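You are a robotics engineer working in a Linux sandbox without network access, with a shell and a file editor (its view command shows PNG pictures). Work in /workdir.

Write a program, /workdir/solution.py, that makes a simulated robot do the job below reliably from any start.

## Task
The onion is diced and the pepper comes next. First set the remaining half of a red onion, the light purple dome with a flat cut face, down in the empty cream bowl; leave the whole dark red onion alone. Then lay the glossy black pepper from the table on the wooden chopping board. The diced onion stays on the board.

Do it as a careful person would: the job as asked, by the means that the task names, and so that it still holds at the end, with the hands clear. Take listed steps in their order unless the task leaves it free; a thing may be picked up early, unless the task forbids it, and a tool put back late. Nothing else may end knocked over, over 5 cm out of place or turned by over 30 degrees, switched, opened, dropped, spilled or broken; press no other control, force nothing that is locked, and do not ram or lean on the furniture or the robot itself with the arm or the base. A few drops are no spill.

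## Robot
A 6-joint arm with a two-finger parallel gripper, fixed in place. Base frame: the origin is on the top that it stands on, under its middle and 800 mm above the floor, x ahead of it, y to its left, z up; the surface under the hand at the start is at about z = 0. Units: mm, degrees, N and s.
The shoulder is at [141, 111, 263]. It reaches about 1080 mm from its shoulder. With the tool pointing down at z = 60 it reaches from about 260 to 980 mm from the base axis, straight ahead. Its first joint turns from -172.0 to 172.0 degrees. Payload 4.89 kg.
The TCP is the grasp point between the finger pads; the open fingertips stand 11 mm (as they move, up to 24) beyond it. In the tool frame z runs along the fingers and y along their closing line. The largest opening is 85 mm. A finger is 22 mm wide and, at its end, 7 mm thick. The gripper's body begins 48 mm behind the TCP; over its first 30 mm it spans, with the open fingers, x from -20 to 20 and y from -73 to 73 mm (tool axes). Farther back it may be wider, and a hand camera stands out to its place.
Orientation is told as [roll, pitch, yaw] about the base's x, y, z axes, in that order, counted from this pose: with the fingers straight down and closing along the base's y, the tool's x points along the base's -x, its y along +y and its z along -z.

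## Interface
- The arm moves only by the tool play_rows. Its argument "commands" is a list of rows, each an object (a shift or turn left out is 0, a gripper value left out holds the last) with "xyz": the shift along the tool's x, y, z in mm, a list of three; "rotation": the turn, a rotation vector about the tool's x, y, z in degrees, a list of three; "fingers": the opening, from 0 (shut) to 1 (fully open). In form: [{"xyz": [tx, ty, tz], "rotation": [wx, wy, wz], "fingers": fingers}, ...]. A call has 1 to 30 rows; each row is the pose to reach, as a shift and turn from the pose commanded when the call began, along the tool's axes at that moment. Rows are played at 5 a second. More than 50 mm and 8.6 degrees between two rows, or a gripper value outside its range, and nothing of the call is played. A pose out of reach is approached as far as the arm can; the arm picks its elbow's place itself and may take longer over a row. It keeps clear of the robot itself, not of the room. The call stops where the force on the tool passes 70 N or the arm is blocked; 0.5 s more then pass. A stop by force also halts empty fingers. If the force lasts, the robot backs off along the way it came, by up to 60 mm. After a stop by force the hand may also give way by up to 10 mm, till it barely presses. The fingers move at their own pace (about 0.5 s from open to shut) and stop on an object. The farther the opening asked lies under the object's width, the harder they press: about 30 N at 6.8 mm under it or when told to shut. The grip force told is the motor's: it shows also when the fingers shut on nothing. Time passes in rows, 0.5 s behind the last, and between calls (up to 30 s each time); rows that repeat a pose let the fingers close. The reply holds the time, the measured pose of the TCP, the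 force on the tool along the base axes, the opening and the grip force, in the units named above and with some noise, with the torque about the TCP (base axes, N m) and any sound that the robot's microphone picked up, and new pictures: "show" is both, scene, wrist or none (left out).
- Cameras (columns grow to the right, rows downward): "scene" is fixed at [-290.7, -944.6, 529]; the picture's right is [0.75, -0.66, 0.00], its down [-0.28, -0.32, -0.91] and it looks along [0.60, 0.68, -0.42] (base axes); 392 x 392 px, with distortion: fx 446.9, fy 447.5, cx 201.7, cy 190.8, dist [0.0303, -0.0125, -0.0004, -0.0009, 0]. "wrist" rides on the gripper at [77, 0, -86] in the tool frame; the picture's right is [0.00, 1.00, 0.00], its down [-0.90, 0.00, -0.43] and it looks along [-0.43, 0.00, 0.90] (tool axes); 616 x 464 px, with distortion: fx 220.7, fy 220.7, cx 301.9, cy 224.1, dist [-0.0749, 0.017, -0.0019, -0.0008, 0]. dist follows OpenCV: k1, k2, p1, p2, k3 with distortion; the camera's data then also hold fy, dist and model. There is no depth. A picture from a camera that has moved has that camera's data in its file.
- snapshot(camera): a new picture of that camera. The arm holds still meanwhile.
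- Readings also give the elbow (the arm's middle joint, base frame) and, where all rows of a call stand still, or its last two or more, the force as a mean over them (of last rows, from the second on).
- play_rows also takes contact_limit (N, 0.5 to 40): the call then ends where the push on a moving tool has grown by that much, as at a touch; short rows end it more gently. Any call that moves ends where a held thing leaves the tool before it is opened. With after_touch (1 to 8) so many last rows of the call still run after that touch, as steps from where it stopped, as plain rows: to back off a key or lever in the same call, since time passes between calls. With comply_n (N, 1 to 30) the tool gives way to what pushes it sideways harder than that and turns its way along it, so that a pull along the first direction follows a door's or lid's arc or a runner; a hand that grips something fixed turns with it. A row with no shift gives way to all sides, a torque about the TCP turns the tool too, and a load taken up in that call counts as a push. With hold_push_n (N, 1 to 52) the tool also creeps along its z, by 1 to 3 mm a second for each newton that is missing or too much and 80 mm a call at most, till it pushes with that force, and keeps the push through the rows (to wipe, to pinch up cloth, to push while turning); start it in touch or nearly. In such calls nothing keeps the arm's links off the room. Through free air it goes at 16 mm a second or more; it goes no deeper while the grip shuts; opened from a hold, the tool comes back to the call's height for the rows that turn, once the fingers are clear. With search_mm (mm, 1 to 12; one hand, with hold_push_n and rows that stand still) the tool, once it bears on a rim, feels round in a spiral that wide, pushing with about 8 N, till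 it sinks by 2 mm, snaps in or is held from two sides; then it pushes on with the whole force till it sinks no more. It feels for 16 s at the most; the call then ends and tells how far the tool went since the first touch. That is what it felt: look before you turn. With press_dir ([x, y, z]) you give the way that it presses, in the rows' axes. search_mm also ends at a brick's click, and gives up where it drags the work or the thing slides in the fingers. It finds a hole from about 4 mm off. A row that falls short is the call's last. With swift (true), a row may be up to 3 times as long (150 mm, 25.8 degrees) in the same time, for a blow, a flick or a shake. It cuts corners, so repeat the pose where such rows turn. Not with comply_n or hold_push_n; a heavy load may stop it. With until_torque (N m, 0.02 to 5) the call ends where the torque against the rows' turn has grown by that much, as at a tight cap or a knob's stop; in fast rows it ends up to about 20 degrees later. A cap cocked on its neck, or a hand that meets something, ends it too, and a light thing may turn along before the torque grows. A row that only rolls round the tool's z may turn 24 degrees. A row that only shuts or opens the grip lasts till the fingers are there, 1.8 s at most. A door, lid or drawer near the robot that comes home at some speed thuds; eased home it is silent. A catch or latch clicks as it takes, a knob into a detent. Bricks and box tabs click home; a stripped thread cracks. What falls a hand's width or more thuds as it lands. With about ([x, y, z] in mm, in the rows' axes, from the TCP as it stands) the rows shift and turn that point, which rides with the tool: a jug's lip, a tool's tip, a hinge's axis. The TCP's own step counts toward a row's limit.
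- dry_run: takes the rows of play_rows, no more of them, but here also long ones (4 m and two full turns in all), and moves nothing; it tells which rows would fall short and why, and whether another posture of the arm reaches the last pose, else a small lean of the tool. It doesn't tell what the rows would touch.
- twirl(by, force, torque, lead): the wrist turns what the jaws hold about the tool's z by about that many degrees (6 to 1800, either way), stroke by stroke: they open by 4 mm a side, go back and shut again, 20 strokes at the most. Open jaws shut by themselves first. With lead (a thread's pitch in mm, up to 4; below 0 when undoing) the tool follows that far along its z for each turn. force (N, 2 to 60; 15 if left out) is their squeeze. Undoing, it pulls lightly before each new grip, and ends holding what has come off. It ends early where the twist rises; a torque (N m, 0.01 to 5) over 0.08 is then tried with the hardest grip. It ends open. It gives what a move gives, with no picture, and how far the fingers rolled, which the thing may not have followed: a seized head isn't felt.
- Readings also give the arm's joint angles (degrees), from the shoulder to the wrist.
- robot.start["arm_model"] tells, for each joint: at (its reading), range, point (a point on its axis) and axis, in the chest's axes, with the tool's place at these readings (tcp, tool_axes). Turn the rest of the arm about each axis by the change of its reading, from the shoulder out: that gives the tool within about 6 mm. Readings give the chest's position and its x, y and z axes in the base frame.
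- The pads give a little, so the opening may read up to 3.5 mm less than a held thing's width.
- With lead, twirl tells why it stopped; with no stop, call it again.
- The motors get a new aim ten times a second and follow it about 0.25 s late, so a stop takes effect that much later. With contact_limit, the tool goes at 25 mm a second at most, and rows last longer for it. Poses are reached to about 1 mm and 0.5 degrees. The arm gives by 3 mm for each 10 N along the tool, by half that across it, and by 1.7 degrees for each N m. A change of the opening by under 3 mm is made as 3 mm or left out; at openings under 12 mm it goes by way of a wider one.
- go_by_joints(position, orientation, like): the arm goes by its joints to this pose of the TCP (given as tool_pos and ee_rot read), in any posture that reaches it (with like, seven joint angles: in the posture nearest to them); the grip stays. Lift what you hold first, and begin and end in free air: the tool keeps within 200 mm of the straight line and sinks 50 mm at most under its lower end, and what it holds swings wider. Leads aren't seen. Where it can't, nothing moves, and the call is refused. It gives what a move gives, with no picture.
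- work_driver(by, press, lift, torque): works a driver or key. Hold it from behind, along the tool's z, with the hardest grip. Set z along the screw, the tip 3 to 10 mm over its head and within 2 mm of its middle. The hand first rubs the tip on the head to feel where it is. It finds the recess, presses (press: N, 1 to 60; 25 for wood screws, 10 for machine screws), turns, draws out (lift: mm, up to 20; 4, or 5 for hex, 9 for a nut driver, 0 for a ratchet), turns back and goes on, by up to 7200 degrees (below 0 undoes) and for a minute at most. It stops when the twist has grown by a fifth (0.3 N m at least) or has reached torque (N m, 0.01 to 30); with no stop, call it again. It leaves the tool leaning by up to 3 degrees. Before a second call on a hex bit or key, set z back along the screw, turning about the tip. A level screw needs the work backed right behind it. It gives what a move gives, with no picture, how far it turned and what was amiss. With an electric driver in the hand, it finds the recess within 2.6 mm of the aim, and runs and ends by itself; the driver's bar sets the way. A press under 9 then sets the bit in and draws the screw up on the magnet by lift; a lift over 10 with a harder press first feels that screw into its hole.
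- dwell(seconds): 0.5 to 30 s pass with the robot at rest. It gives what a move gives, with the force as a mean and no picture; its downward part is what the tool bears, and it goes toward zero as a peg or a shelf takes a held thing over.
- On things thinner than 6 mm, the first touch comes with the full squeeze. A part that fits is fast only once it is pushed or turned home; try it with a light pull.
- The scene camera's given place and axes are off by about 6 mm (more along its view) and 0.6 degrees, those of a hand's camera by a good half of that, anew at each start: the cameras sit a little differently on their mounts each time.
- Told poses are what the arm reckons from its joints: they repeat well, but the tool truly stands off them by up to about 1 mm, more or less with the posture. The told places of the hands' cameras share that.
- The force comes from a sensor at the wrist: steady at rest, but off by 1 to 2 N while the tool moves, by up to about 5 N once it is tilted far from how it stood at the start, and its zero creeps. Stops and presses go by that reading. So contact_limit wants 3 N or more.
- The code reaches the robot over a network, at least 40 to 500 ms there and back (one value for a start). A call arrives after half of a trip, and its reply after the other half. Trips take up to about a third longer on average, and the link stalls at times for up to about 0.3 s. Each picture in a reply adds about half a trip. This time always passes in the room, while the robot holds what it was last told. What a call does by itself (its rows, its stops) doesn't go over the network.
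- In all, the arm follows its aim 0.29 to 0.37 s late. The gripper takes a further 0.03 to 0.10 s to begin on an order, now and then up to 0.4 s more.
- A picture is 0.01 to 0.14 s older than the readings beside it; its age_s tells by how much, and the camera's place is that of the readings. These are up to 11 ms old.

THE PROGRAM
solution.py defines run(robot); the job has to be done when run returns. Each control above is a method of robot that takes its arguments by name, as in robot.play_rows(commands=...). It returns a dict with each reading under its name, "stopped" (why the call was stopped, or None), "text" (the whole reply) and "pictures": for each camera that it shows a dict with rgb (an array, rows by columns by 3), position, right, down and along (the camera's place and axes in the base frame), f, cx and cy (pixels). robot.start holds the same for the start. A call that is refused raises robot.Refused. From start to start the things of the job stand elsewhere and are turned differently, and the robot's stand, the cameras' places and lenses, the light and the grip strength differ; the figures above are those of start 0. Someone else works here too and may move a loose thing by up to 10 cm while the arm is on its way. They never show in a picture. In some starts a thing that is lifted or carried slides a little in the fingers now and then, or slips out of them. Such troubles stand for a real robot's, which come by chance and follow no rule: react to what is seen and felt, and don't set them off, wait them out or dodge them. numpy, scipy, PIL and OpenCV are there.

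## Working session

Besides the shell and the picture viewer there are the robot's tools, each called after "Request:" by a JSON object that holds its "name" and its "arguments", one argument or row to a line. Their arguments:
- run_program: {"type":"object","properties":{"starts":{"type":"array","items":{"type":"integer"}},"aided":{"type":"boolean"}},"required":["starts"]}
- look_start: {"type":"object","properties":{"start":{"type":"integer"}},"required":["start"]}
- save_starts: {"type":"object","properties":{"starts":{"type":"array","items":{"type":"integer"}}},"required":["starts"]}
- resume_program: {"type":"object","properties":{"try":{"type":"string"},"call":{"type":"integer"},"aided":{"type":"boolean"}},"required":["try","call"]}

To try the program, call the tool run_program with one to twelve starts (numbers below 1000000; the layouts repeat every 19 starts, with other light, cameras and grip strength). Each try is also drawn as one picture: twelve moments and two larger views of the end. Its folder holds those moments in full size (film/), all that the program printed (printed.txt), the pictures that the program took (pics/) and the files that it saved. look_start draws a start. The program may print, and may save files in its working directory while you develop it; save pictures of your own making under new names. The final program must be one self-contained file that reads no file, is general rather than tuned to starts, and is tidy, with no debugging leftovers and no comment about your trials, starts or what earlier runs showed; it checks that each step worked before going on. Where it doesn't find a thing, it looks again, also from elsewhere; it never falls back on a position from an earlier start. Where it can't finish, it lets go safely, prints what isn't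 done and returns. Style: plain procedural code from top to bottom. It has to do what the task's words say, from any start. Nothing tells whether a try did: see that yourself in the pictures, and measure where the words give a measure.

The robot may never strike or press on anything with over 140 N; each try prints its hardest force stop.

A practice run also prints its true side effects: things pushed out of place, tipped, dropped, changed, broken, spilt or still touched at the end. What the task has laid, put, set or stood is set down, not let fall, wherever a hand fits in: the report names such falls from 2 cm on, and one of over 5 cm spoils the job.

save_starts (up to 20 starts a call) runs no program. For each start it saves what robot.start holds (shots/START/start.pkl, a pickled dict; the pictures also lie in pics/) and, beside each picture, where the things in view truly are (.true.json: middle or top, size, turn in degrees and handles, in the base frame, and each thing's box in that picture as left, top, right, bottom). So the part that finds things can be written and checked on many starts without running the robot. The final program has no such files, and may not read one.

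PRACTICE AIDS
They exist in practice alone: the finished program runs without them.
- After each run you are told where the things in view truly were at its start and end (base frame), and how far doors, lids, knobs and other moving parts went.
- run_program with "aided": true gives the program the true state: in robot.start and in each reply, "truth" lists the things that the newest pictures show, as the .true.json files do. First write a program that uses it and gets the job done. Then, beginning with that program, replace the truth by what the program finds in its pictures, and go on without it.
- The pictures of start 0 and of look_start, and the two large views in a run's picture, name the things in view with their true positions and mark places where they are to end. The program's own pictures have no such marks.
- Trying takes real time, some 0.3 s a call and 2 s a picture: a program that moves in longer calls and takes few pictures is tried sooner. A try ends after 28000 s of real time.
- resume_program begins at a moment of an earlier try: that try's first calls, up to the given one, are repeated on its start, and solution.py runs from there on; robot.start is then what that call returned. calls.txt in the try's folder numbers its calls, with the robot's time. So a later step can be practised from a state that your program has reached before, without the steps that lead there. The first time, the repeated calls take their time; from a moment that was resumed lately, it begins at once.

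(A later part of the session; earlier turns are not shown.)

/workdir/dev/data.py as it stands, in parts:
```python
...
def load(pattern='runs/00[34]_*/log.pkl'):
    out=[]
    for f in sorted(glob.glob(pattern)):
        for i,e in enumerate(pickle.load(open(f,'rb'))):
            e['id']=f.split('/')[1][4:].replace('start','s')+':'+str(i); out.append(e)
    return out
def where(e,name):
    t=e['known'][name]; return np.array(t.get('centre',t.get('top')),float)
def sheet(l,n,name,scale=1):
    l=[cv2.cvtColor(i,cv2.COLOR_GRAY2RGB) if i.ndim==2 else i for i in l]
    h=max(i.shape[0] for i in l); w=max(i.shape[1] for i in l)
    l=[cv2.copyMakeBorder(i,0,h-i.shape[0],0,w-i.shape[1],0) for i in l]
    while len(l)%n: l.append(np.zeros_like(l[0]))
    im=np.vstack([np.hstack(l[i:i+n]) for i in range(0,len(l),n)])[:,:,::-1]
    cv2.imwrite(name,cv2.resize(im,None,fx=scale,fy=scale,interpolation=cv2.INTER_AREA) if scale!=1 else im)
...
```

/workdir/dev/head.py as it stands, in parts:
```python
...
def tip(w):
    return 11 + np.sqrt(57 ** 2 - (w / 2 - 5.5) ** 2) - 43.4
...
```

View /workdir/dev/a.png

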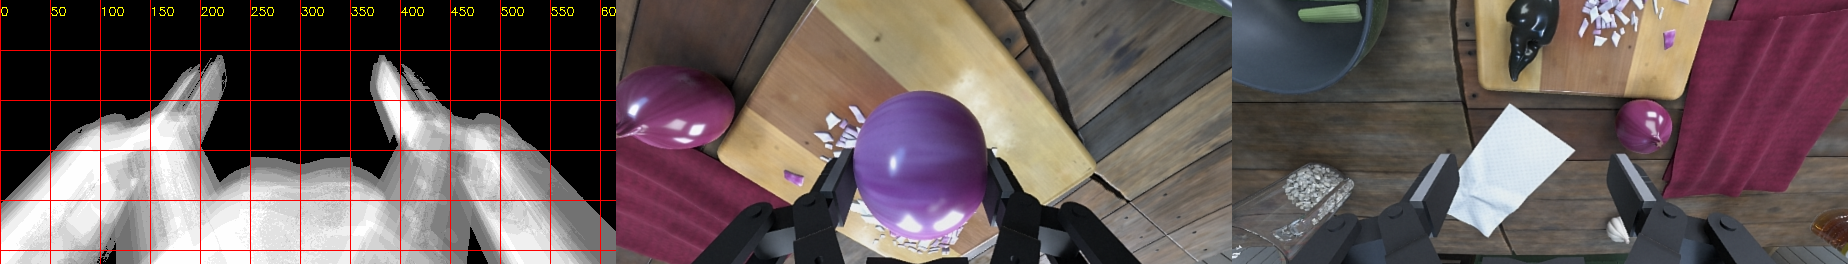

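```bash
cd /workdir; cat > dev/p1_see.py <<'E'
"""Set the onion half down in the cream bowl, then lay the pepper on the chopping board.

Things are found with the wrist camera: each picture is flattened to a map of a level plane,
and the thing's outline is matched in that map. Lengths are in mm and angles in degrees.
"""
import cv2
import numpy as np
from scipy.optimize import least_squares
from scipy.spatial.transform import Rotation

# The robot.
TOOL_DOWN = np.diag([-1.0, 1.0, -1.0])
CAMERA = np.array([77.0, 0.0, -86.0])
FULL_OPENING = 85.0
MAX_REACH = 1150.0

# The things.
ONION_RADIUS, ONION_HEIGHT = 42.5, 41.0
ONION_CUT = 33.5  # from the dome's axis to its trimmed end
BOWL_RADIUS, BOWL_HEIGHT = 74.5, 68.0
BOARD_HALF, BOARD_HEIGHT = np.array([140.0, 160.0]), 18.0
PEPPER_MIDDLE = 26.0  # height of its widest outline
PEPPER_SIDE = np.array([[-38, 0], [-35, 12], [-27, 21], [-15, 26], [0, 28], [13, 25],
                        [26, 19], [39, 14], [52, 10], [64, 6], [74, 0]], float)
PEPPER_OUTLINE = np.vstack([PEPPER_SIDE[::-1], PEPPER_SIDE[1:-1] * [1, -1]])

STATE = {}


# ---------------------------------------------------------------- geometry

def wrap(angle, period=360.0):
    return (angle + period / 2) % period - period / 2


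def unit(angle):
    return np.stack([np.cos(np.radians(angle)), np.sin(np.radians(angle))], axis=-1)


def azimuth(point):
    return np.degrees(np.arctan2(point[1], point[0]))


def turned(points, angle):
    return np.asarray(points) @ np.array([unit(angle), unit(angle + 90)])


def distance(a, b):
    return float(np.hypot(a[0] - b[0], a[1] - b[1]))


def circle(radius, count):
    return radius * unit(np.arange(count) * 360.0 / count)


def rectangle(half, per_side):
    corners = np.array([[1, -1], [1, 1], [-1, 1], [-1, -1], [1, -1]]) * half
    parts = (np.arange(per_side)[:, None] + 0.5) / per_side
    return np.vstack([a + (b - a) * parts for a, b in zip(corners, corners[1:])])


# ---------------------------------------------------------------- pictures

def sample(picture, xy, z):
    """The colours at these points of the plane at height z; NaN where they are out of view."""
    rays = np.dstack([xy, np.full(xy.shape[:2], z)]) - picture["position"]
    depth = np.maximum(rays @ picture["along"], 1.0)
    x, y = rays @ picture["right"] / depth, rays @ picture["down"] / depth
    k1, k2, p1, p2, k3 = picture.get("dist", np.zeros(5))
    r2 = x * x + y * y
    gain = 1 + r2 * (k1 + r2 * (k2 + r2 * k3))
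    u = picture["cx"] + picture["f"] * (x * gain + 2 * p1 * x * y + p2 * (r2 + 2 * x * x))
    v = picture["cy"] + picture.get("fy", picture["f"]) * (y * gain + p1 * (r2 + 2 * y * y) + 2 * p2 * x * y)
    rows, columns = picture["rgb"].shape[:2]
    seen = (r2 < 3) & (u >= 0) & (u <= columns - 1) & (v >= 0) & (v <= rows - 1)
    if picture["holding"]:
        seen &= (y < 0.11) & ((np.abs(x) > 0.34) | (y < -0.2))
    else:
        seen &= (y < 0.11) | ((np.abs(x) < 0.3) & (y < 0.56)) | ((np.abs(x) > 0.7) & (y < 0.32))
    u, v = (np.where(seen, w, 0).astype(np.float32) for w in (u, v))
    rgb = cv2.remap(picture["rgb"].astype(np.float32), u, v, cv2.INTER_LINEAR) + 4
    rgb[~seen] = np.nan
    return rgb


def top_view(picture, centre, half, step, z):
    """A square map of the plane at height z. Its rows run along x and its columns along y."""
    ticks = np.arange(-half, half + step / 2, step)
    xy = np.dstack(np.meshgrid(centre[0] + ticks, centre[1] + ticks, indexing="ij"))
    rgb = cv2.GaussianBlur(sample(picture, xy, z), (3, 3), 0.7)
    red, green, blue = np.log(rgb).transpose(2, 0, 1)
    return {"xy": xy, "step": step, "rgb": rgb, "seen": np.isfinite(green),
            "light": green - np.log(np.median(picture["rgb"][:int(picture["cy"]), :, 1]) + 4),
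            "redness": red - green, "blueness": blue - green}


def local_mean(view, values, radius):
    """The mean over a disc round each cell, of the cells that are seen."""
    size = 2 * int(round(radius / view["step"])) + 1
    disc = cv2.getStructuringElement(cv2.MORPH_ELLIPSE, (size, size)).astype(np.float32)
    total = cv2.filter2D(np.where(view["seen"], values, 0).astype(np.float32), -1, disc)
    return total / np.maximum(cv2.filter2D(view["seen"].astype(np.float32), -1, disc), 1)


def match_outline(view, signal, outline, angles, gap, allowed):
    """The pose of an anticlockwise outline across which the signal falls most consistently.

    A fall of 1 or more over twice the gap counts in full. "fit" is the mean fall along the part
    of the outline that is in view, and "share" is the size of that part.
    """
    step, size = view["step"], signal.shape[0]
    pad = int(np.hypot(*outline.T).max() / step) + 2
    signal = signal.astype(np.float32)
    falls = []
    for row, column in circle(gap / step, 16):
        inner, outer = (cv2.warpAffine(signal, np.array([[1, 0, s * column], [0, 1, s * row]]),
                                       (size, size), borderValue=np.nan) for s in (1, -1))
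        falls.append(np.pad(np.clip(inner - outer, -1, 1), pad, constant_values=np.nan))
    counted = np.nan_to_num(falls)
    tangents = np.roll(outline, -1, axis=0) - np.roll(outline, 1, axis=0)
    normals = azimuth(tangents.T) - 90
    allowed = allowed & (np.hypot(*view["xy"].transpose(2, 0, 1)) < MAX_REACH)
    best = {"score": 0.0, "fit": 0.0, "share": 0.0}
    for angle in angles if allowed.any() else ():
        cells = np.round(turned(outline, angle) / step).astype(int) + pad
        ways = np.round((normals + angle) / 22.5).astype(int) % 16
        total = sum(counted[k, i:i + size, j:j + size] for k, (i, j) in zip(ways, cells))
        total = cv2.GaussianBlur(total / len(outline), (0, 0), 0.7) * allowed
        row, column = np.unravel_index(total.argmax(), total.shape)
        if total[row, column] > best["score"]:
            along = np.array([falls[k][i + row, j + column] for k, (i, j) in zip(ways, cells)])
            best = {"score": float(total[row, column]), "xy": view["xy"][row, column], "angle": angle,
                    "fit": float(np.nanmean(along)), "share": float(np.isfinite(along).mean())}
    return best


def accept(match, fit, share):
    return match if match["fit"] >= fit and match["share"] >= share else None


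def cell_size(half):
    return float(np.clip(half / 120, 1.5, 3.0))


# ---------------------------------------------------------------- finding the things

def see_onion(picture, centre, half):
    """A round, solid patch of light purple; the whole onion is darker and redder."""
    view = top_view(picture, centre, half, cell_size(half), 30.0)
    purple = (view["blueness"] > 0.15) & (view["redness"] > 0.09)
    redness, blueness = (local_mean(view, view[name], 26) for name in ("redness", "blueness"))
    allowed = (local_mean(view, purple, 26) > 0.7) & (blueness > 0.2) & (blueness > 0.93 * redness)
    signal = np.minimum(view["blueness"], view["redness"] + 0.1) / 0.15
    return accept(match_outline(view, signal, circle(41, 32), [0], 9, allowed), 0.5, 0.5)


def see_bowl(picture, centre, half):
    """A bright, pale disc with the rim's size."""
    view = top_view(picture, centre, half, cell_size(half), BOWL_HEIGHT)
    pale = (np.abs(view["redness"]) < 0.15) & (np.abs(view["blueness"] + 0.08) < 0.2) & (view["light"] > 0.1)
    ring = local_mean(view, pale, 66) > 0.45
    signal = (view["light"] + np.minimum(view["blueness"], 0)) / 0.25
    return accept(match_outline(view, signal, circle(BOWL_RADIUS, 48), [0], 4, ring), 0.6, 0.45)


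def see_board(picture, centre, half):
    """A rectangle that is yellower and brighter than what lies round it."""
    view = top_view(picture, centre, half + 200, 4.0, BOARD_HEIGHT)
    signal = (view["light"] + view["redness"] - 2 * view["blueness"]) / 0.35
    wooden = local_mean(view, (view["light"] > 0.1) & (view["blueness"] < -0.08), 140) > 0.25
    return accept(match_outline(view, signal, rectangle(BOARD_HALF, 10), range(0, 180, 2), 8, wooden), 0.6, 0.45)


def see_pepper(picture, centre, half, floor=0.0):
    """A colourless drop shape that is darker than what lies round it. Its angle points to its tip."""
    view = top_view(picture, centre, half, cell_size(half), floor + PEPPER_MIDDLE)
    dark = np.nan_to_num(-view["light"] - 2 * view["redness"], nan=9).astype(np.float32)
    size = 2 * int(round(4 / view["step"])) + 1
    dark = cv2.morphologyEx(dark, cv2.MORPH_CLOSE, cv2.getStructuringElement(cv2.MORPH_ELLIPSE, (size, size)))
    dark[~view["seen"]] = np.nan
    black = (np.abs(local_mean(view, view["redness"], 18) + 0.08) < 0.16) & (local_mean(view, dark, 18) > 0.1)
    black &= np.abs(local_mean(view, view["blueness"], 18) - 0.05) < 0.22
    angles = range(0, 360, 6 if half < 250 else 12)
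    return accept(match_outline(view, dark / 0.45, PEPPER_OUTLINE, angles, 6, black), 0.5, 0.7)
E
cat > dev/ev.py <<'E'
import sys,time; sys.path.insert(0,'dev')
from data import *
exec(open('dev/p1_see.py').read())
import warnings; warnings.simplefilter('ignore')
accept=lambda m,a,b:m
NAMES={'onion':'onion half','bowl':'cereal bowl','board':'chopping board','pepper':'poblano pepper'}
def run(kind,D,tags,half,tol):
    T=[];F=[];t0=time.time()
    for e in D:
        if e['tag'] not in tags: continue
        pic=dict(e['pic'],holding='held' in e['tag']); p=where(e,NAMES[kind])
        c=pic['position'][:2]+100*pic['along'][:2]/np.linalg.norm(pic['along'][:2]) if half>300 else p[:2]+[15,-10]
        m=globals()['see_'+kind](pic,c,half)
        vis=np.isfinite(sample(pic,(p[:2]+circle(40,12))[None],p[2])).all() and np.abs(p[:2]-c).max()<half-70
        if 'xy' in m and distance(m['xy'],p)<tol: T.append((round(m['fit'],2),round(m['share'],2),e['id'],m['xy']-p[:2],m['angle'],e['known'][NAMES[kind]]['yaw']))
        else:
            if vis: print('  MISS',e['id'],round(distance(p,pic['position'])),{k:np.round(v,2) for k,v in m.items()})
            if 'xy' in m: F.append((round(m['fit'],2),round(m['share'],2),e['id'],m['xy'].round().tolist()))
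    T.sort(key=lambda t:t[0]); F.sort(reverse=True)
    print(kind,tags,'true',len(T),'low',[t[:3] for t in T[:5]],'minshare',min(t[1] for t in T),'maxerr %.1f'%max(np.hypot(*t[3]) for t in T),'\n   false',[f for f in F if f[1]>0.45][:5],'%.0fs'%(time.time()-t0))
    return T
if __name__=='__main__':
    D=load()
    run('onion',D,['survey'],450,25); run('onion',D,['onion_mid','onion_top','onion_low'],180,25)
    run('bowl',D,['survey'],450,25); run('bowl',D,['bowl_held','bowl_after'],200,25)
    run('pepper',D,['survey'],450,35); T=run('pepper',D,['pepper_mid','pepper_top','pepper_low'],200,35)
    print(np.array([np.append(turned(t[3],-t[5]),wrap(t[4]-t[5]-180)) for t in sorted(T,key=lambda t:t[2])]).round().astype(int).tolist())
    run('board',D,['board'],150,25); run('board',D,['board_held'],150,25)
E
python3 dev/ev.py
```

```text
onion ['survey'] true 48 low [(0.47, 0.59, 's23:3'), (0.71, 1.0, 's6:3'), (0.77, 1.0, 's6:2'), (0.79, 1.0, 's6:1'), (0.85, 1.0, 's23:2')] minshare 0.53 maxerr 24.9 
   false [] 4s
onion ['onion_mid', 'onion_top', 'onion_low'] true 44 low [(0.79, 1.0, 's23:6'), (0.82, 1.0, 's20:9'), (0.83, 1.0, 's6:8'), (0.83, 1.0, 's23:9'), (0.84, 1.0, 's6:7')] minshare 0.69 maxerr 18.7 
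   false [] 2s
  MISS s27:1 447 {'score': np.float64(0.36), 'xy': array([ 551.31, -451.75]), 'angle': np.int64(0), 'fit': np.float64(0.38), 'share': np.float64(1.0)}
bowl ['survey'] true 28 low [(0.64, 1.0, 's19:2'), (0.75, 1.0, 's27:3'), (0.77, 0.83, 's27:5'), (0.79, 0.52, 's24:4'), (0.83, 1.0, 's21:4')] minshare 0.52 maxerr 14.2 
   false [(0.75, 0.5, 's28:0', [342.0, -706.0]), (0.64, 0.75, 's20:0', [318.0, -580.0]), (0.64, 0.73, 's20:1', [351.0, -564.0]), (0.64, 0.52, 's29:0', [-309.0, -703.0]), (0.63, 0.56, 's29:5', [750.0, -284.0])] 3s
  MISS s21:14 77 {'score': np.float64(0.17), 'xy': array([916.33,  79.67]), 'angle': np.int64(0), 'fit': np.float64(0.31), 'share': np.float64(0.6)}
  MISS s29:14 77 {'score': np.float64(0.28), 'xy': array([684.33, 524.33]), 'angle': np.int64(0), 'fit': np.float64(0.31), 'share': np.float64(1.0)}
bowl ['bowl_held', 'bowl_after'] true 31 low [(0.33, 1.0, 's19:14'), (0.54, 1.0, 's27:14'), (0.67, 0.52, 's19:13'), (0.79, 0.58, 's27:12'), (0.82, 0.48, 's19:12')] minshare 0.48 maxerr 10.1 
   false [(0.31, 1.0, 's29:14', [684.0, 524.0]), (0.31, 0.6, 's21:14', [916.0, 80.0])] 1s
  MISS s6:2 137 {'score': np.float64(0.68), 'xy': array([ 456.81, -590.2 ]), 'angle': np.int64(12), 'fit': np.float64(0.73), 'share': np.float64(1.0)}
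  MISS s20:0 206 {'score': np.float64(0.78), 'xy': array([ 233.73, -388.25]), 'angle': np.int64(168), 'fit': np.float64(0.79), 'share': np.float64(1.0)}
  MISS s20:1 253 {'score': np.float64(0.72), 'xy': array([ 180.09, -327.06]), 'angle': np.int64(180), 'fit': np.float64(0.77), 'share': np.float64(1.0)}
  MISS s20:2 185 {'score': np.float64(0.75), 'xy': array([ 909.51, -258.5 ]), 'angle': np.int64(132), 'fit': np.float64(0.76), 'share': np.float64(1.0)}
  MISS s21:1 400 {'score': np.float64(0.91), 'xy': array([ 270.5 , -382.21]), 'angle': np.int64(312), 'fit': np.float64(0.94), 'share': np.float64(1.0)}
  MISS s23:0 273 {'score': np.float64(0.72), 'xy': array([ 267.77, -397.47]), 'angle': np.int64(168), 'fit': np.float64(0.73), 'share': np.float64(1.0)}
  MISS s23:1 299 {'score': np.float64(0.77), 'xy': array([ 209.36, -334.7 ]), 'angle': np.int64(192), 'fit': np.float64(0.81), 'share': np.float64(1.0)}
  MISS s23:2 147 {'score': np.float64(0.72), 'xy': array([ 410.41, -546.11]), 'angle': np.int64(168), 'fit': np.float64(0.77), 'share': np.float64(1.0)}
  MISS s24:1 311 {'score': np.float64(0.68), 'xy': array([ 320.39, -280.03]), 'angle': np.int64(192), 'fit': np.float64(0.68), 'share': np.float64(1.0)}
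  MISS s26:1 348 {'score': np.float64(0.78), 'xy': array([ 212.74, -384.9 ]), 'angle': np.int64(180), 'fit': np.float64(0.84), 'share': np.float64(1.0)}
  MISS s28:0 278 {'score': np.float64(0.69), 'xy': array([ 321.01, -406.38]), 'angle': np.int64(168), 'fit': np.float64(0.71), 'share': np.float64(1.0)}
  MISS s28:1 347 {'score': np.float64(0.8), 'xy': array([ 275.15, -324.13]), 'angle': np.int64(312), 'fit': np.float64(0.81), 'share': np.float64(1.0)}
  MISS s29:5 320 {'score': np.float64(0.81), 'xy': array([ 422.61, -122.34]), 'angle': np.int64(228), 'fit': np.float64(0.86), 'share': np.float64(1.0)}
pepper ['survey'] true 14 low [(0.7, 1.0, 's28:2'), (0.74, 1.0, 's29:1'), (0.75, 1.0, 's29:3'), (0.77, 1.0, 's22:2'), (0.78, 1.0, 's19:1')] minshare 1.0 maxerr 28.2 
   false [(0.94, 1.0, 's21:1', [270.0, -382.0]), (0.91, 1.0, 's21:0', [267.0, -392.0]), (0.86, 1.0, 's29:5', [423.0, -122.0]), (0.85, 1.0, 's6:1', [272.0, -377.0]), (0.84, 1.0, 's26:1', [213.0, -385.0])] 5s
pepper ['pepper_mid', 'pepper_top', 'pepper_low'] true 30 low [(0.76, 1.0, 's6:16'), (0.77, 1.0, 's6:17'), (0.78, 1.0, 's23:17'), (0.78, 1.0, 's26:16'), (0.8, 1.0, 's20:16')] minshare 0.95 maxerr 20.1 
   false [] 2s
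[[7, 3, -15], [5, -4, -27], [13, 1, -15], [-5, 7, -175], [10, 16, -7], [8, 8, -13], [5, 6, -21], [12, 0, -21], [2, 6, -21], [7, 1, -22], [13, -7, -22], [12, -1, -16], [-7, 3, -175], [17, 8, -13], [15, 0, -25], [12, 1, -22], [13, 5, -22], [10, -3, -28], [2, 20, -109], [10, -4, -25], [12, -2, -25], [4, 4, -20], [8, 3, -20], [7, 1, -20], [13, 7, -23], [7, 8, -23], [11, 5, -23], [12, 1, -19], [15, 3, -13], [13, -4, -25]]
  MISS s6:15 40 {'score': np.float64(0.68), 'xy': array([ 556., -434.]), 'angle': np.int64(88), 'fit': np.float64(0.78), 'share': np.float64(0.92)}
  MISS s19:15 40 {'score': np.float64(0.71), 'xy': array([ 410., -388.]), 'angle': np.int64(88), 'fit': np.float64(0.76), 'share': np.float64(0.95)}
  MISS s20:15 39 {'score': np.float64(0.67), 'xy': array([ 452., -338.]), 'angle': np.int64(88), 'fit': np.float64(0.76), 'share': np.float64(0.92)}
  MISS s21:15 42 {'score': np.float64(0.65), 'xy': array([ 556., -434.]), 'angle': np.int64(88), 'fit': np.float64(0.81), 'share': np.float64(0.92)}
  MISS s22:15 38 {'score': np.float64(0.59), 'xy': array([ 510., -388.]), 'angle': np.int64(88), 'fit': np.float64(0.69), 'share': np.float64(0.92)}
  MISS s23:15 39 {'score': np.float64(0.65), 'xy': array([ 502., -384.]), 'angle': np.int64(88), 'fit': np.float64(0.77), 'share': np.float64(0.92)}
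  MISS s27:15 39 {'score': np.float64(0.6), 'xy': array([ 502., -430.]), 'angle': np.int64(86), 'fit': np.float64(0.68), 'share': np.float64(0.92)}
  MISS s28:15 42 {'score': np.float64(0.61), 'xy': array([ 556., -392.]), 'angle': np.int64(88), 'fit': np.float64(0.71), 'share': np.float64(0.92)}
board ['board'] true 2 low [(0.7, 0.93, 's26:15'), (0.77, 0.93, 's24:15')] minshare 0.93 maxerr 6.4 
   false [(0.81, 0.93, 's21:15', [556.0, -434.0]), (0.78, 0.93, 's6:15', [556.0, -434.0]), (0.77, 0.93, 's23:15', [502.0, -384.0]), (0.76, 0.95, 's19:15', [410.0, -388.0]), (0.76, 0.93, 's20:15', [452.0, -338.0])] 1s
  MISS s6:20 79 {'score': np.float64(0.28), 'xy': array([ 544., -522.]), 'angle': np.int64(80), 'fit': np.float64(0.59), 'share': np.float64(0.5)}
  MISS s20:20 79 {'score': np.float64(0.29), 'xy': array([ 440., -422.]), 'angle': np.int64(80), 'fit': np.float64(0.62), 'share': np.float64(0.5)}
  MISS s23:20 79 {'score': np.float64(0.29), 'xy': array([ 494., -471.]), 'angle': np.int64(80), 'fit': np.float64(0.63), 'share': np.float64(0.5)}
  MISS s24:20 82 {'score': np.float64(0.28), 'xy': array([ 586., -426.]), 'angle': np.int64(78), 'fit': np.float64(0.64), 'share': np.float64(0.48)}
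  MISS s26:20 80 {'score': np.float64(0.27), 'xy': array([ 494., -541.]), 'angle': np.int64(86), 'fit': np.float64(0.66), 'share': np.float64(0.48)}
  MISS s28:20 80 {'score': np.float64(0.27), 'xy': array([ 540., -480.]), 'angle': np.int64(80), 'fit': np.float64(0.6), 'share': np.float64(0.5)}Traceback (most recent call last):
  File "/workdir/dev/ev.py", line 28, in <module>
    run('board',D,['board'],150,25); run('board',D,['board_held'],150,25)
                                     ~~~^^^^^^^^^^^^^^^^^^^^^^^^^^^^^^^^^
  File "/workdir/dev/ev.py", line 20, in run
    print(kind,tags,'true',len(T),'low',[t[:3] for t in T[:5]],'minshare',min(t[1] for t in T),'maxerr %.1f'%max(np.hypot(*t[3]) for t in T),'\n   false',[f for f in F if f[1]>0.45][:5],'%.0fs'%(time.time()-t0))
                                                                          ~~~^^^^^^^^^^^^^^^^^
ValueError: min() iterable argument is empty
```

```bash
cd /workdir; cat > dev/v4.py <<'E'
import sys; sys.path.insert(0,'dev')
from ev import *
D={e['id']:e for e in load()}
def g(a,lo,hi): return np.nan_to_num(np.clip((a-lo)/(hi-lo),0,1)*255).astype('u1')
l=[]
for k in ('s6:15','s22:15','s27:15'):
    e=D[k]; p=where(e,'chopping board'); v=top_view(dict(e['pic'],holding=False),p,260,2,18)
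    im=g(v['rgb'],4,259); cv2.rectangle(im,(130-80,130-70),(130+80,130+70),(255,0,0),1)
    l+=[im,g(-v['blueness'],-0.1,0.35)]
for k in ('s20:0','s21:1','s23:2'):
    e=D[k]; p=where(e,'poblano pepper'); v=top_view(dict(e['pic'],holding=False),p+[-60,80,0],260,2,26)
    l+=[g(v['rgb'],4,200),g(v['redness'],-0.25,0.25)]
sheet(l,6,'dev/a.png')
E
python3 dev/v4.py
```

```text
(no output)
```

View /workdir/dev/a.png

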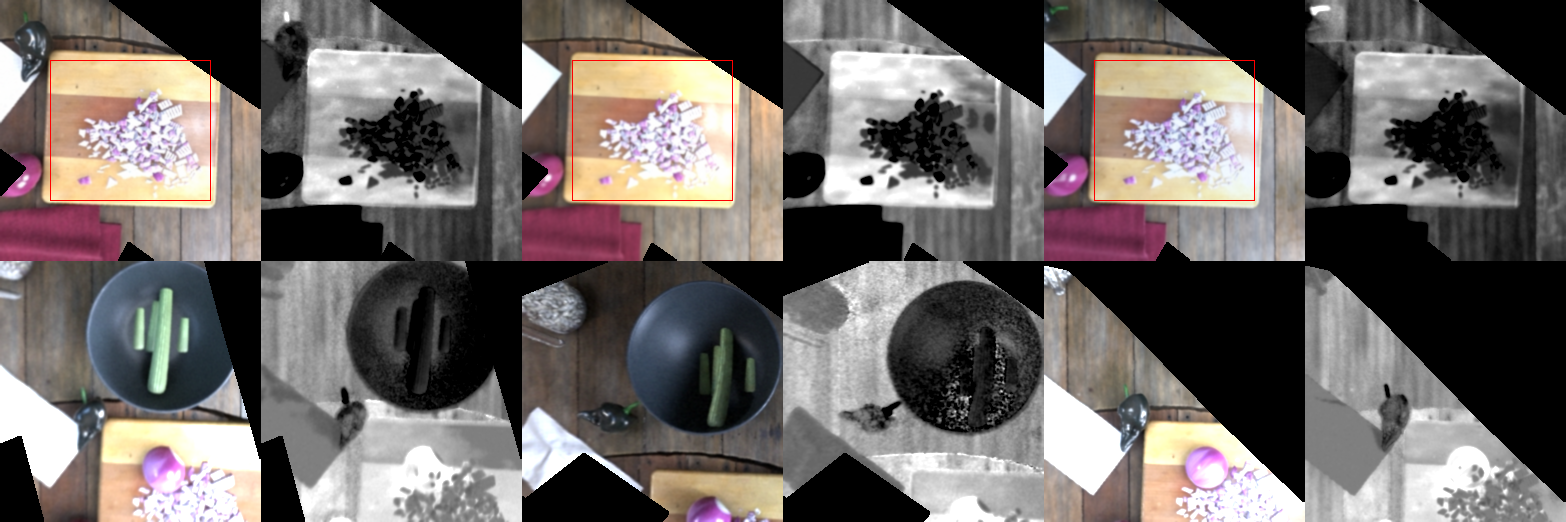

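```bash
cd /workdir; python3 - <<'E'
s=open('dev/p1_see.py').read()
s=s.replace("np.array([140.0, 160.0]), 18.0","np.array([155.0, 174.0]), 18.0")
a=s.index("def see_pepper"); 
s=s[:a]+'''def see_pepper(picture, centre, half, floor=0.0):
    """A drop shape that is darker and less red than the wood round it. Its angle points to its tip."""
    view = top_view(picture, centre, half, cell_size(half), floor + PEPPER_MIDDLE)
    green, red = (np.median(picture["rgb"][:int(picture["cy"]), :, k]) + 4 for k in (1, 0))
    dark = 0.3 - 0.8 * view["light"] - 4 * (view["redness"] - np.log(red / green))
    dark = np.clip(np.nan_to_num(dark), 0, 1).astype(np.float32)
    dark = cv2.morphologyEx(dark, cv2.MORPH_CLOSE, disc(view, 4))  # fills the highlights
    dark[~view["seen"]] = np.nan
    black = (local_mean(view, dark, 18) > 0.6) & (local_mean(view, view["light"], 18) < 0.3)
    black &= np.abs(local_mean(view, view["blueness"], 18) - 0.05) < 0.22
    angles = range(0, 360, 6 if half < 250 else 12)
    return accept(match_outline(view, dark / 0.6, PEPPER_OUTLINE, angles, 7, black), 0.5, 0.7)
'''
s=s.replace('''def local_mean(view, values, radius):
    """The mean over a disc round each cell, of the cells that are seen."""
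    size = 2 * int(round(radius / view["step"])) + 1
    disc = cv2.getStructuringElement(cv2.MORPH_ELLIPSE, (size, size)).astype(np.float32)
    total = cv2.filter2D(np.where(view["seen"], values, 0).astype(np.float32), -1, disc)
    return total / np.maximum(cv2.filter2D(view["seen"].astype(np.float32), -1, disc), 1)
''','''def disc(view, radius):
    size = 2 * int(round(radius / view["step"])) + 1
    return cv2.getStructuringElement(cv2.MORPH_ELLIPSE, (size, size))


def local_mean(view, values, radius):
    """The mean over a disc round each cell, of the cells that are seen."""
    kernel = disc(view, radius).astype(np.float32)
    total = cv2.filter2D(np.where(view["seen"], values, 0).astype(np.float32), -1, kernel)
    return total / np.maximum(cv2.filter2D(view["seen"].astype(np.float32), -1, kernel), 1)
''')
s=s.replace('''    ring = local_mean(view, pale, 66) > 0.45
''','''    ring = local_mean(view, pale, 66) > 0.35
''')
open('dev/p1_see.py','w').write(s)
s=open('dev/ev.py').read()
s=s.replace("{k:np.round(v,2) for k,v in m.items()}","round(m['fit'],2),(m['xy']-p[:2]).round() if 'xy' in m else None")
open('dev/ev.py','w').write(s)
E
cat > dev/v5.py <<'E'
import sys; sys.path.insert(0,'dev')
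import ev
from ev import *
D=load()
run('pepper',D,['survey'],450,35); T=run('pepper',D,['pepper_mid','pepper_top','pepper_low'],200,35)
print(np.array([np.append(turned(t[3],-t[5]),wrap(t[4]-t[5]-180)) for t in sorted(T,key=lambda t:t[2])]).round().astype(int).tolist())
run('board',D,['board'],150,25); run('board',D,['board_held'],150,25)
def g(a,lo,hi): return np.nan_to_num(np.clip((a-lo)/(hi-lo),0,1)*255).astype('u1')
mo=ev.match_outline; l=[]; l2=[]
def spy(view,signal,outline,*a):
    m=mo(view,signal,outline,*a); im=g(view['rgb'],4,160).copy()
    P=(turned(outline,m['angle'])+m['xy']-view['xy'][0,0])/view['step']
    cv2.polylines(im,[P[:,::-1].round().astype('i4')],True,(255,255,0)); l.append(im); l2.append(g(signal,0,1.67)); return m
ev.match_outline=spy
for e in D:
    if e['tag']=='pepper_mid': see_pepper(dict(e['pic'],holding=False),where(e,'poblano pepper'),110)
sheet(l+l2,10,'dev/a.png')
E
python3 dev/v5.py
```

```text
  MISS s6:2 137 0.61 [55. -2.]
  MISS s19:1 394 0.6 [105. 368.]
  MISS s20:1 253 0.64 [53. -1.]
  MISS s20:2 185 0.6 [165.  -7.]
  MISS s21:1 400 0.68 [ 75. 388.]
  MISS s21:2 241 0.55 [265.  44.]
  MISS s22:2 286 0.62 [ 67. 221.]
  MISS s23:1 299 0.65 [37. -1.]
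  MISS s23:2 147 0.62 [52. -2.]
  MISS s24:1 311 0.52 [ 22. 378.]
  MISS s24:2 98 0.54 [133.  50.]
  MISS s26:1 348 0.63 [-19. 338.]
  MISS s26:2 172 0.63 [61. -3.]
  MISS s27:2 288 0.64 [243.  89.]
  MISS s28:1 347 0.61 [ 62. 375.]
  MISS s28:2 193 0.63 [245.  34.]
  MISS s29:3 55 0.59 [46. 42.]
  MISS s29:5 320 0.63 [-248.  233.]
pepper ['survey'] true 9 low [(0.69, 1.0, 's29:2'), (0.73, 1.0, 's29:1'), (0.74, 1.0, 's20:0'), (0.75, 1.0, 's24:0'), (0.77, 1.0, 's19:0')] minshare 0.8 maxerr 19.4 
   false [(0.72, 0.9, 's22:5', [332.0, -191.0]), (0.7, 1.0, 's27:4', [870.0, 185.0]), (0.69, 1.0, 's23:4', [866.0, 220.0]), (0.69, 1.0, 's21:4', [889.0, 181.0]), (0.69, 0.85, 's28:3', [697.0, -530.0])] 6s
  MISS s6:16 1 0.68 [60. -3.]
  MISS s6:17 1 0.7 [60. -5.]
  MISS s20:16 0 0.61 [60. -3.]
  MISS s20:17 1 0.67 [47. -7.]
  MISS s23:16 1 0.68 [60. -2.]
  MISS s23:17 2 0.67 [47. -8.]
  MISS s24:16 1 0.58 [122.  47.]
  MISS s26:16 0 0.66 [65. -7.]
  MISS s26:17 1 0.69 [63. -5.]
  MISS s27:16 2 0.58 [152.  87.]
  MISS s28:16 1 0.56 [155.  35.]
pepper ['pepper_mid', 'pepper_top', 'pepper_low'] true 19 low [(0.47, 1.0, 's19:16'), (0.48, 1.0, 's22:16'), (0.49, 1.0, 's21:16'), (0.59, 1.0, 's22:18'), (0.61, 1.0, 's27:17')] minshare 1.0 maxerr 17.4 
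   false [(0.7, 1.0, 's6:17', [458.0, -596.0]), (0.69, 1.0, 's26:17', [411.0, -596.0]), (0.68, 1.0, 's6:16', [458.0, -594.0]), (0.68, 1.0, 's23:16', [408.0, -543.0]), (0.67, 1.0, 's23:17', [395.0, -549.0])] 2s
[[16, -6, -153], [3, -4, -27], [-3, -1, -27], [10, 6, -13], [3, 4, -21], [7, 1, -21], [12, -1, -27], [-8, 2, -166], [-7, 1, -166], [-6, -1, -22], [10, 6, -13], [12, 3, -16], [9, 3, -22], [10, -2, -25], [-8, 7, -176], [4, -1, -26], [4, 9, -17], [6, 9, -17], [8, 0, -19]]
board ['board'] true 10 low [(1.0, 0.88, 's6:15'), (1.0, 0.88, 's19:15'), (1.0, 0.88, 's20:15'), (1.0, 0.88, 's21:15'), (1.0, 0.88, 's22:15')] minshare 0.88 maxerr 7.0 
   false [] 1s
  MISS s6:20 79 0.67 [ -23. -144.]
  MISS s20:20 79 0.54 [ -31. -116.]
  MISS s23:20 79 0.67 [ -23. -148.]
  MISS s24:20 82 0.58 [ -31. -152.]
  MISS s26:20 80 0.62 [ -35. -152.]
  MISS s28:20 80 0.58 [ -31. -160.]Traceback (most recent call last):
  File "/workdir/dev/v5.py", line 7, in <module>
    run('board',D,['board'],150,25); run('board',D,['board_held'],150,25)
                                     ~~~^^^^^^^^^^^^^^^^^^^^^^^^^^^^^^^^^
  File "/workdir/dev/ev.py", line 20, in run
    print(kind,tags,'true',len(T),'low',[t[:3] for t in T[:5]],'minshare',min(t[1] for t in T),'maxerr %.1f'%max(np.hypot(*t[3]) for t in T),'\n   false',[f for f in F if f[1]>0.45][:5],'%.0fs'%(time.time()-t0))
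                                                                          ~~~^^^^^^^^^^^^^^^^^
ValueError: min() iterable argument is empty
```

View /workdir/dev/a.png

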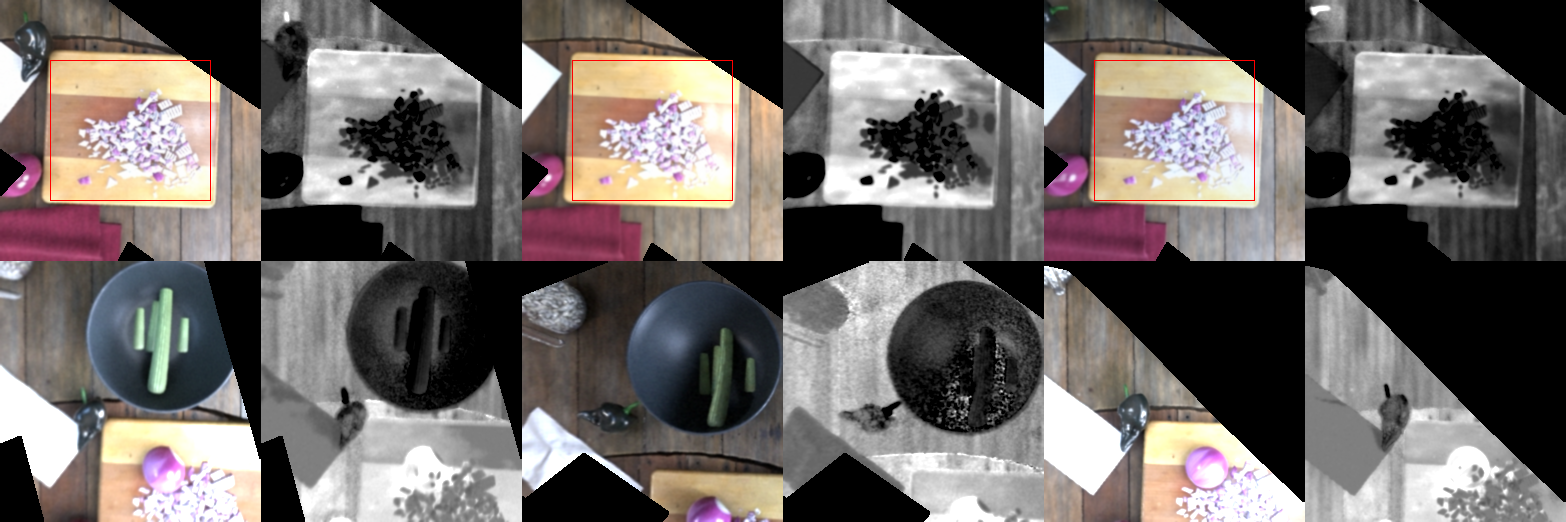

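```bash
cd /workdir; python3 - <<'E'
s=open('dev/p1_see.py').read()
a=s.index("def see_pepper"); 
s=s[:a]+'''def see_pepper(picture, centre, half, floor=0.0):
    """A dark, colourless drop shape with highlights and a green stem. Its angle points to its tip."""
    view = top_view(picture, centre, half, cell_size(half), floor + PEPPER_MIDDLE)
    light, redness, blueness = (np.nan_to_num(view[name]) for name in ("light", "redness", "blueness"))
    matt = cv2.morphologyEx(light, cv2.MORPH_OPEN, disc(view, 5))
    gloss = np.clip((light - matt - 0.2) / 0.4, 0, 1) * view["seen"]
    green = (np.minimum(-redness, -blueness) * np.exp(np.minimum(light + 0.3, 0)) - 0.05) / 0.12
    stem = np.clip(green, 0, 1) * (local_mean(view, green > 0.5, 45) < 0.08)
    marks = [(0.2 * cv2.dilate(gloss, disc(view, 16)), [0, 0]), (0.4 * cv2.dilate(stem, disc(view, 20)), [-52, 0])]
    dark = np.where(view["seen"], -matt - 3 * redness, np.nan)
    black = (np.abs(local_mean(view, redness, 18) + 0.08) < 0.16) & (local_mean(view, matt, 18) < 0.1)
    black &= np.abs(local_mean(view, blueness, 18) - 0.05) < 0.22
    angles = range(0, 360, 6 if half < 250 else 12)
    return accept(match_outline(view, dark / 0.6, PEPPER_OUTLINE, angles, 7, black, marks), 1.0, 0.7)
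'''
s=s.replace("angles, gap, allowed):","angles, gap, allowed, marks=()):")
s=s.replace('''    of the outline that is in view, and "share" is the size of that part.
''','''    of the outline that is in view, and "share" is the size of that part. Each mark is a map and a
    point of the outline's frame; the map's value at that point is added to the fit.
''')
s=s.replace('''        total = cv2.GaussianBlur(total / len(outline), (0, 0), 0.7) * allowed
''','''        bonus = np.zeros_like(signal)
        for mark, point in marks:
            bonus += shifted(mark, turned(point, angle) / step, 0.0)
        total = (cv2.GaussianBlur(total / len(outline), (0, 0), 0.7) + bonus) * allowed
''')
s=s.replace('''"fit": float(np.nanmean(along)), "share": float(np.isfinite(along).mean())}''','''"fit": float(np.nanmean(along) + bonus[row, column]), "share": float(np.isfinite(along).mean())}''')
a=s.index("    falls = []"); b=s.index("    counted =")
s=s[:a]+'''    falls = [np.clip(shifted(signal, -way, np.nan) - shifted(signal, way, np.nan), -1, 1)
             for way in circle(gap / step, 16)]
    falls = [np.pad(fall, pad, constant_values=np.nan) for fall in falls]
'''+s[b:]
s=s.replace('''def match_outline''','''def shifted(values, offset, border):
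    """A map that holds in each cell the value that lies offset (rows, columns) away from it."""
    matrix = np.array([[1.0, 0.0, -offset[1]], [0.0, 1.0, -offset[0]]])
    return cv2.warpAffine(values, matrix, values.shape[::-1], borderValue=border)


def match_outline''')
s=s.replace('''"light": green - np.log(np.median(picture["rgb"][:int(picture["cy"]), :, 1]) + 4),''','''"light": green - float(np.log(np.median(picture["rgb"][:int(picture["cy"]), :, 1]) + 4)),''')
open('dev/p1_see.py','w').write(s)
s=open('dev/v5.py').read()
s=s.replace("run('board',D,['board'],150,25); run('board',D,['board_held'],150,25)\n","").replace("g(signal,0,1.67)","g(signal,-1,3)")
open('dev/v5.py','w').write(s)
E
python3 dev/v5.py
```

```text
  MISS s27:0 320 1.31 [-16.  34.]
pepper ['survey'] true 31 low [(0.95, 1.0, 's19:1'), (1.11, 1.0, 's29:5'), (1.13, 0.85, 's6:1'), (1.18, 1.0, 's26:1'), (1.19, 1.0, 's28:0')] minshare 0.4 maxerr 31.7 
   false [(1.31, 1.0, 's27:0', [258.0, -649.0]), (0.84, 1.0, 's22:1', [228.0, -331.0]), (0.84, 0.5, 's22:4', [1026.0, 93.0]), (0.81, 1.0, 's27:4', [864.0, 182.0]), (0.78, 1.0, 's22:0', [274.0, -404.0])] 8s
pepper ['pepper_mid', 'pepper_top', 'pepper_low'] true 30 low [(1.38, 1.0, 's28:16'), (1.41, 1.0, 's6:16'), (1.41, 1.0, 's6:17'), (1.42, 1.0, 's24:16'), (1.43, 1.0, 's23:16')] minshare 0.9 maxerr 18.6 
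   false [] 4s
[[9, 6, -15], [4, 5, -15], [15, 3, -9], [15, 3, -13], [13, 6, -13], [8, 7, -13], [7, 7, -15], [5, 6, -15], [3, 6, -15], [7, 4, -16], [10, 2, -10], [11, 1, -10], [13, 1, -13], [13, 8, -13], [10, 8, -13], [9, 3, -16], [11, 6, -16], [6, 6, -16], [10, 6, -13], [7, 3, -13], [5, 7, -13], [10, 3, -14], [8, 5, -14], [6, 4, -14], [16, 10, -11], [7, 9, -11], [7, 11, -11], [12, 1, -13], [12, 3, -13], [7, 5, -13]]
```

View /workdir/dev/a.png

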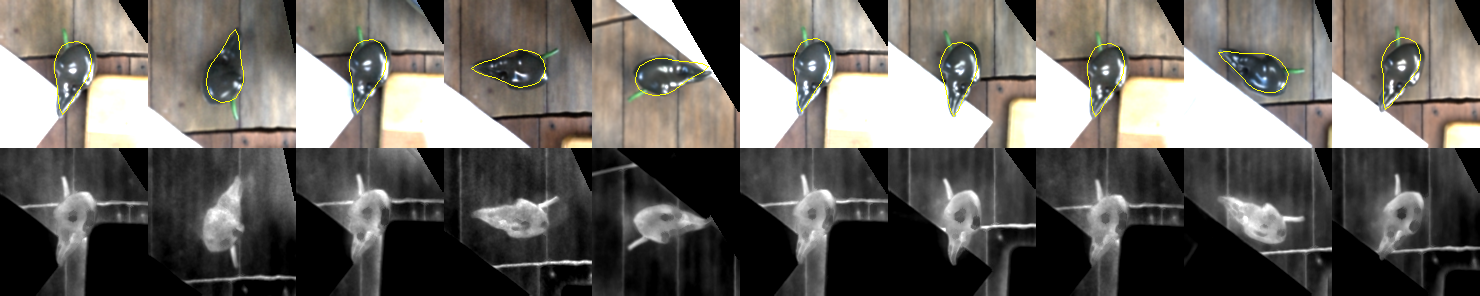

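```bash
cd /workdir; cat > dev/p1b_see.py <<'E'


def onion_outline(camera, pose, centre, z, ways):
    """How far from centre the half onion's outline lies along each way, seen on the plane at z."""
    slopes = np.radians(np.arange(0, 60, 4))
    rings = np.cos(slopes)[:, None, None] * circle(ONION_RADIUS, 72)
    rings[..., 1] = np.minimum(rings[..., 1], ONION_CUT)
    heights = pose[2] + ONION_HEIGHT * np.sin(slopes)
    scale = ((camera[2] - z) / (camera[2] - heights))[:, None, None]
    points = camera[:2] + (turned(rings, pose[3]) + pose[:2] - camera[:2]) * scale - centre
    normals = circle(1.0, 120)
    support = (points.reshape(-1, 2) @ normals.T).max(axis=0)
    return (support / np.maximum(ways @ normals.T, 1e-3)).min(axis=1)


def measure_onion(picture, rough):
    """Fits the trimmed dome to its outline. The jaws fit round it when they close along "angle" + 90."""
    z, radii, ways = 30.0, np.arange(22, 66, 0.5), circle(1.0, 72)
    centre = rough["xy"]
    logs = np.log(sample(picture, centre + ways[:, None] * radii[:, None], z))
    purple = np.nan_to_num(logs[..., 2] - logs[..., 1], nan=np.inf)
    purple = np.minimum(purple, 0.3)
    falls = -np.gradient(cv2.GaussianBlur(purple, (0, 0), sigmaX=2.0, sigmaY=0.3), axis=1)
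    peaks = falls.argmax(axis=1)
    clear = falls.max(axis=1) > 0.025
    if clear.sum() < 30:
        return None
    ways, edges = ways[clear], radii[peaks[clear]]

    def misfit(place, angle):
        return onion_outline(picture["position"], np.append(place, angle), centre, z, ways) - edges

    fits = [least_squares(misfit, [*centre, 12.0], args=(angle,), loss="cauchy", f_scale=0.8, max_nfev=12)
            for angle in range(0, 360, 15)]
    best = int(np.argmin([fit.cost for fit in fits]))
    fit = least_squares(lambda pose: misfit(pose[:3], pose[3]), [*fits[best].x, 15.0 * best],
                        loss="cauchy", f_scale=0.8, x_scale=[1, 1, 3, 5], diff_step=None)
    if (np.abs(fit.fun) < 1.5).sum() < 30:
        return None
    middle = fit.x[:2] + (ONION_CUT - ONION_RADIUS) / 2 * unit(fit.x[3] + 90)
    return {"xy": middle, "floor": fit.x[2], "angle": fit.x[3], "dbg": (clear.sum(), (np.abs(fit.fun) < 1.5).sum(), np.sort([f.cost for f in fits])[[0,1,2,3,4,12]].round(0), centre, ways, edges, fit.fun)}
E
cat > dev/v6.py <<'E'
import sys; sys.path.insert(0,'dev')
from ev import *
exec(open('dev/p1b_see.py').read())
np.set_printoptions(precision=1,suppress=True,linewidth=200)
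def g(a,lo,hi): return np.nan_to_num(np.clip((a-lo)/(hi-lo),0,1)*255).astype('u1')
D=load(); l=[]
for s in sorted(set(e['id'].split(':')[0] for e in D)):
    o=s
    for e in D:
        if e['id'].startswith(s+':') and e['tag'] in('onion_mid','onion_top','onion_low'):
            pic=dict(e['pic'],holding=False); p=where(e,'onion half'); y=e['known']['onion half']['yaw']
            m=measure_onion(pic,see_onion(pic,p,100))
            o+=' | None' if m is None else ' | %s z%3.0f a%4.0f n%d/%d'%(e['pose'][1][:2,:2].T@(m['xy']-p[:2]),m['floor'],wrap(m['angle']+90-y),m['dbg'][1],m['dbg'][0])
    print(o)
for e in D:
    if e['id'] in ('s21:14','s29:14','s19:14','s27:14','s19:13','s27:1','s19:2'):
        v=top_view(dict(e['pic'],holding='held' in e['tag']),where(e,'cereal bowl'),120,1.5,68); l.append(g(v['rgb'],4,259))
sheet(l,7,'dev/a.png')
E
time python3 dev/v6.py
```

```text
s19 | [-0.9  1.4] z 34 a   4 n52/59 | [3.3 1.6] z 31 a   5 n62/72 | [-0.4  0.5] z 32 a   1 n46/52 | [ 1.3 -2.1] z 30 a   6 n57/67
s20 | [ 2.1 -2.3] z 28 a   4 n52/66 | [ 3.4 -0.7] z 24 a   5 n53/71 | [ 2.4 -3.3] z 26 a   4 n55/68 | [ 5.7 -2.4] z 15 a -69 n49/61
s21 | [-1. -1.] z 27 a   4 n57/65 | [1.2 0.8] z 22 a   4 n60/68 | [ 0.7 -2.7] z 23 a   4 n60/68 | [1.7 2.6] z 26 a 175 n43/62
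s22 | [-2.4 -0.2] z 23 a   4 n60/69 | [1.2 1.7] z 19 a   4 n64/72 | [-0.8 -3.4] z 20 a   4 n63/69 | [-0.9 -1.7] z 21 a   6 n61/72
s23 | [ 2.3 -2.6] z 26 a   3 n49/71 | [5.6 0.8] z 22 a   4 n49/70 | [ 4.5 -5.5] z 23 a   3 n50/70 | [ 5.  -4.7] z 21 a   5 n52/66
s24 | [ 1.  -1.6] z 20 a   2 n60/68 | [2.5 1.1] z 17 a   4 n64/72 | [ 1.9 -2.9] z 17 a   3 n62/70 | [ 2.6 -2.9] z 17 a   4 n44/63
s26 | [-4.  1.] z 21 a   3 n53/61 | [-2.   3.1] z 17 a   4 n62/72 | [-2.7 -1.2] z 18 a   4 n61/67 | [-2.5 -1.7] z 16 a  -1 n72/72
s27 | [-0.7  1.6] z 23 a   3 n45/65 | [1.2 2. ] z 18 a   6 n63/68 | [-1.4 -0.9] z 18 a   5 n64/65 | [-0.4 -0.7] z 19 a   5 n65/72
s28 | [-4.4 -4.9] z 22 a   5 n57/68 | [-2.5 -1.4] z 18 a   5 n61/71 | [-1.7 -6.1] z 19 a   4 n62/68 | [-0.8 -6.2] z 19 a   5 n43/58
s29 | [2.1 0.3] z 30 a   5 n62/69 | [4.4 0.2] z 27 a   5 n62/72 | [ 1.5 -1.7] z 27 a   5 n63/69 | [4.8 1.9] z 18 a-103 n49/65
s6 | [1.  1.1] z 28 a   3 n47/65 | [3.8 2.5] z 24 a   4 n48/71 | [ 2.3 -1.3] z 25 a   5 n46/69 | [ 3.3 -1.6] z 23 a   3 n49/60
real	0m13.064s
user	0m12.933s
sys	0m0.228s
```

View /workdir/dev/a.png

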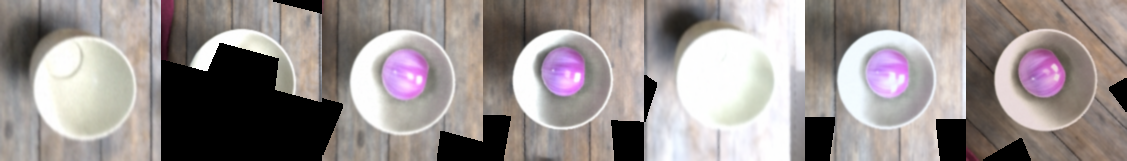

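```bash
cd /workdir; cat > dev/v7.py <<'E'
import sys; sys.path.insert(0,'dev')
from ev import *
exec(open('dev/p1b_see.py').read())
np.set_printoptions(precision=1,suppress=True,linewidth=200)
print({str(np.round(pickle.load(open(f,'rb'))['arm_model']['point'][0])) for f in glob.glob('shots/*/start.pkl')})
D=load(); rows=[]
for s in sorted(set(e['id'].split(':')[0] for e in D)):
    E=[e for e in D if e['id'].startswith(s+':') and e['tag']=='onion_top']
    if s in('s19','s27'): continue
    M=[];
    for e in E:
        pic=dict(e['pic'],holding=False); p=where(e,'onion half'); m=measure_onion(pic,see_onion(pic,p,100)); M.append(m)
    A=[e['pose'][1][:2,:2] for e in E]; d=np.linalg.solve(A[0]-A[1],M[0]['xy']-M[1]['xy'])
    for e,m,a in zip(E,M,A):
        _,_,_,c,ways,edges,res=m['dbg']; p=where(e,'onion half'); y=e['known']['onion half']['yaw']
        P=turned(c+ways*edges[:,None]-a@d-p[:2],-(y-90))[np.abs(res)<3]; rows.append(P)
P=np.vstack(rows); ang=azimuth(P.T)%360; r=np.hypot(*P.T)
obs=np.array([np.median(r[np.abs(wrap(ang-k))<5]) for k in range(0,360,10)]); print(obs)
ways=circle(1.,36); cam=np.array([0,0,210.])
def outline(q):
    a,b,cut,x,y,z,ang=q; slopes=np.radians(np.arange(0,60,4)); rings=np.cos(slopes)[:,None,None]*circle(1.,72)*[a,b]
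    rings[...,1]=np.minimum(rings[...,1],cut); h=18+41*np.sin(slopes); pts=(turned(rings,ang)+[x,y])*((210-30)/(210-h))[:,None,None]
    n=circle(1.,120); sup=(pts.reshape(-1,2)@n.T).max(0); return (sup/np.maximum(ways@n.T,1e-3)).min(1)
f=least_squares(lambda q:outline(q)-obs,[42.5,42,34,0,4,18,0]); print(f.x,f.fun)
E
python3 dev/v7.py
```

```text
{'[60.  0.  0.]'}
[43.9 41.6 42.8 42.9 42.9 42.7 41.9 41.3 39.9 39.5 39.6 40.3 40.7 40.8 40.7 41.4 42.  41.9 41.8 41.7 41.2 40.6 40.3 40.1 39.5 39.1 38.9 38.6 38.7 38.9 38.9 39.4 40.  40.5 41.2 41.6]
[43.9 41.4 36.6  0.4  1.2 26.6  7.1] [-1.4  1.1 -0.1 -0.2 -0.4 -0.5 -0.   0.1  0.6 -0.  -0.3 -0.5  0.1  0.4  0.6  0.1 -0.3 -0.1 -0.  -0.2  0.1  0.2  0.  -0.3 -0.2 -0.2 -0.2 -0.1 -0.1 -0.1  0.3  0.2  0.2  0.3  0.3  0.4]
```

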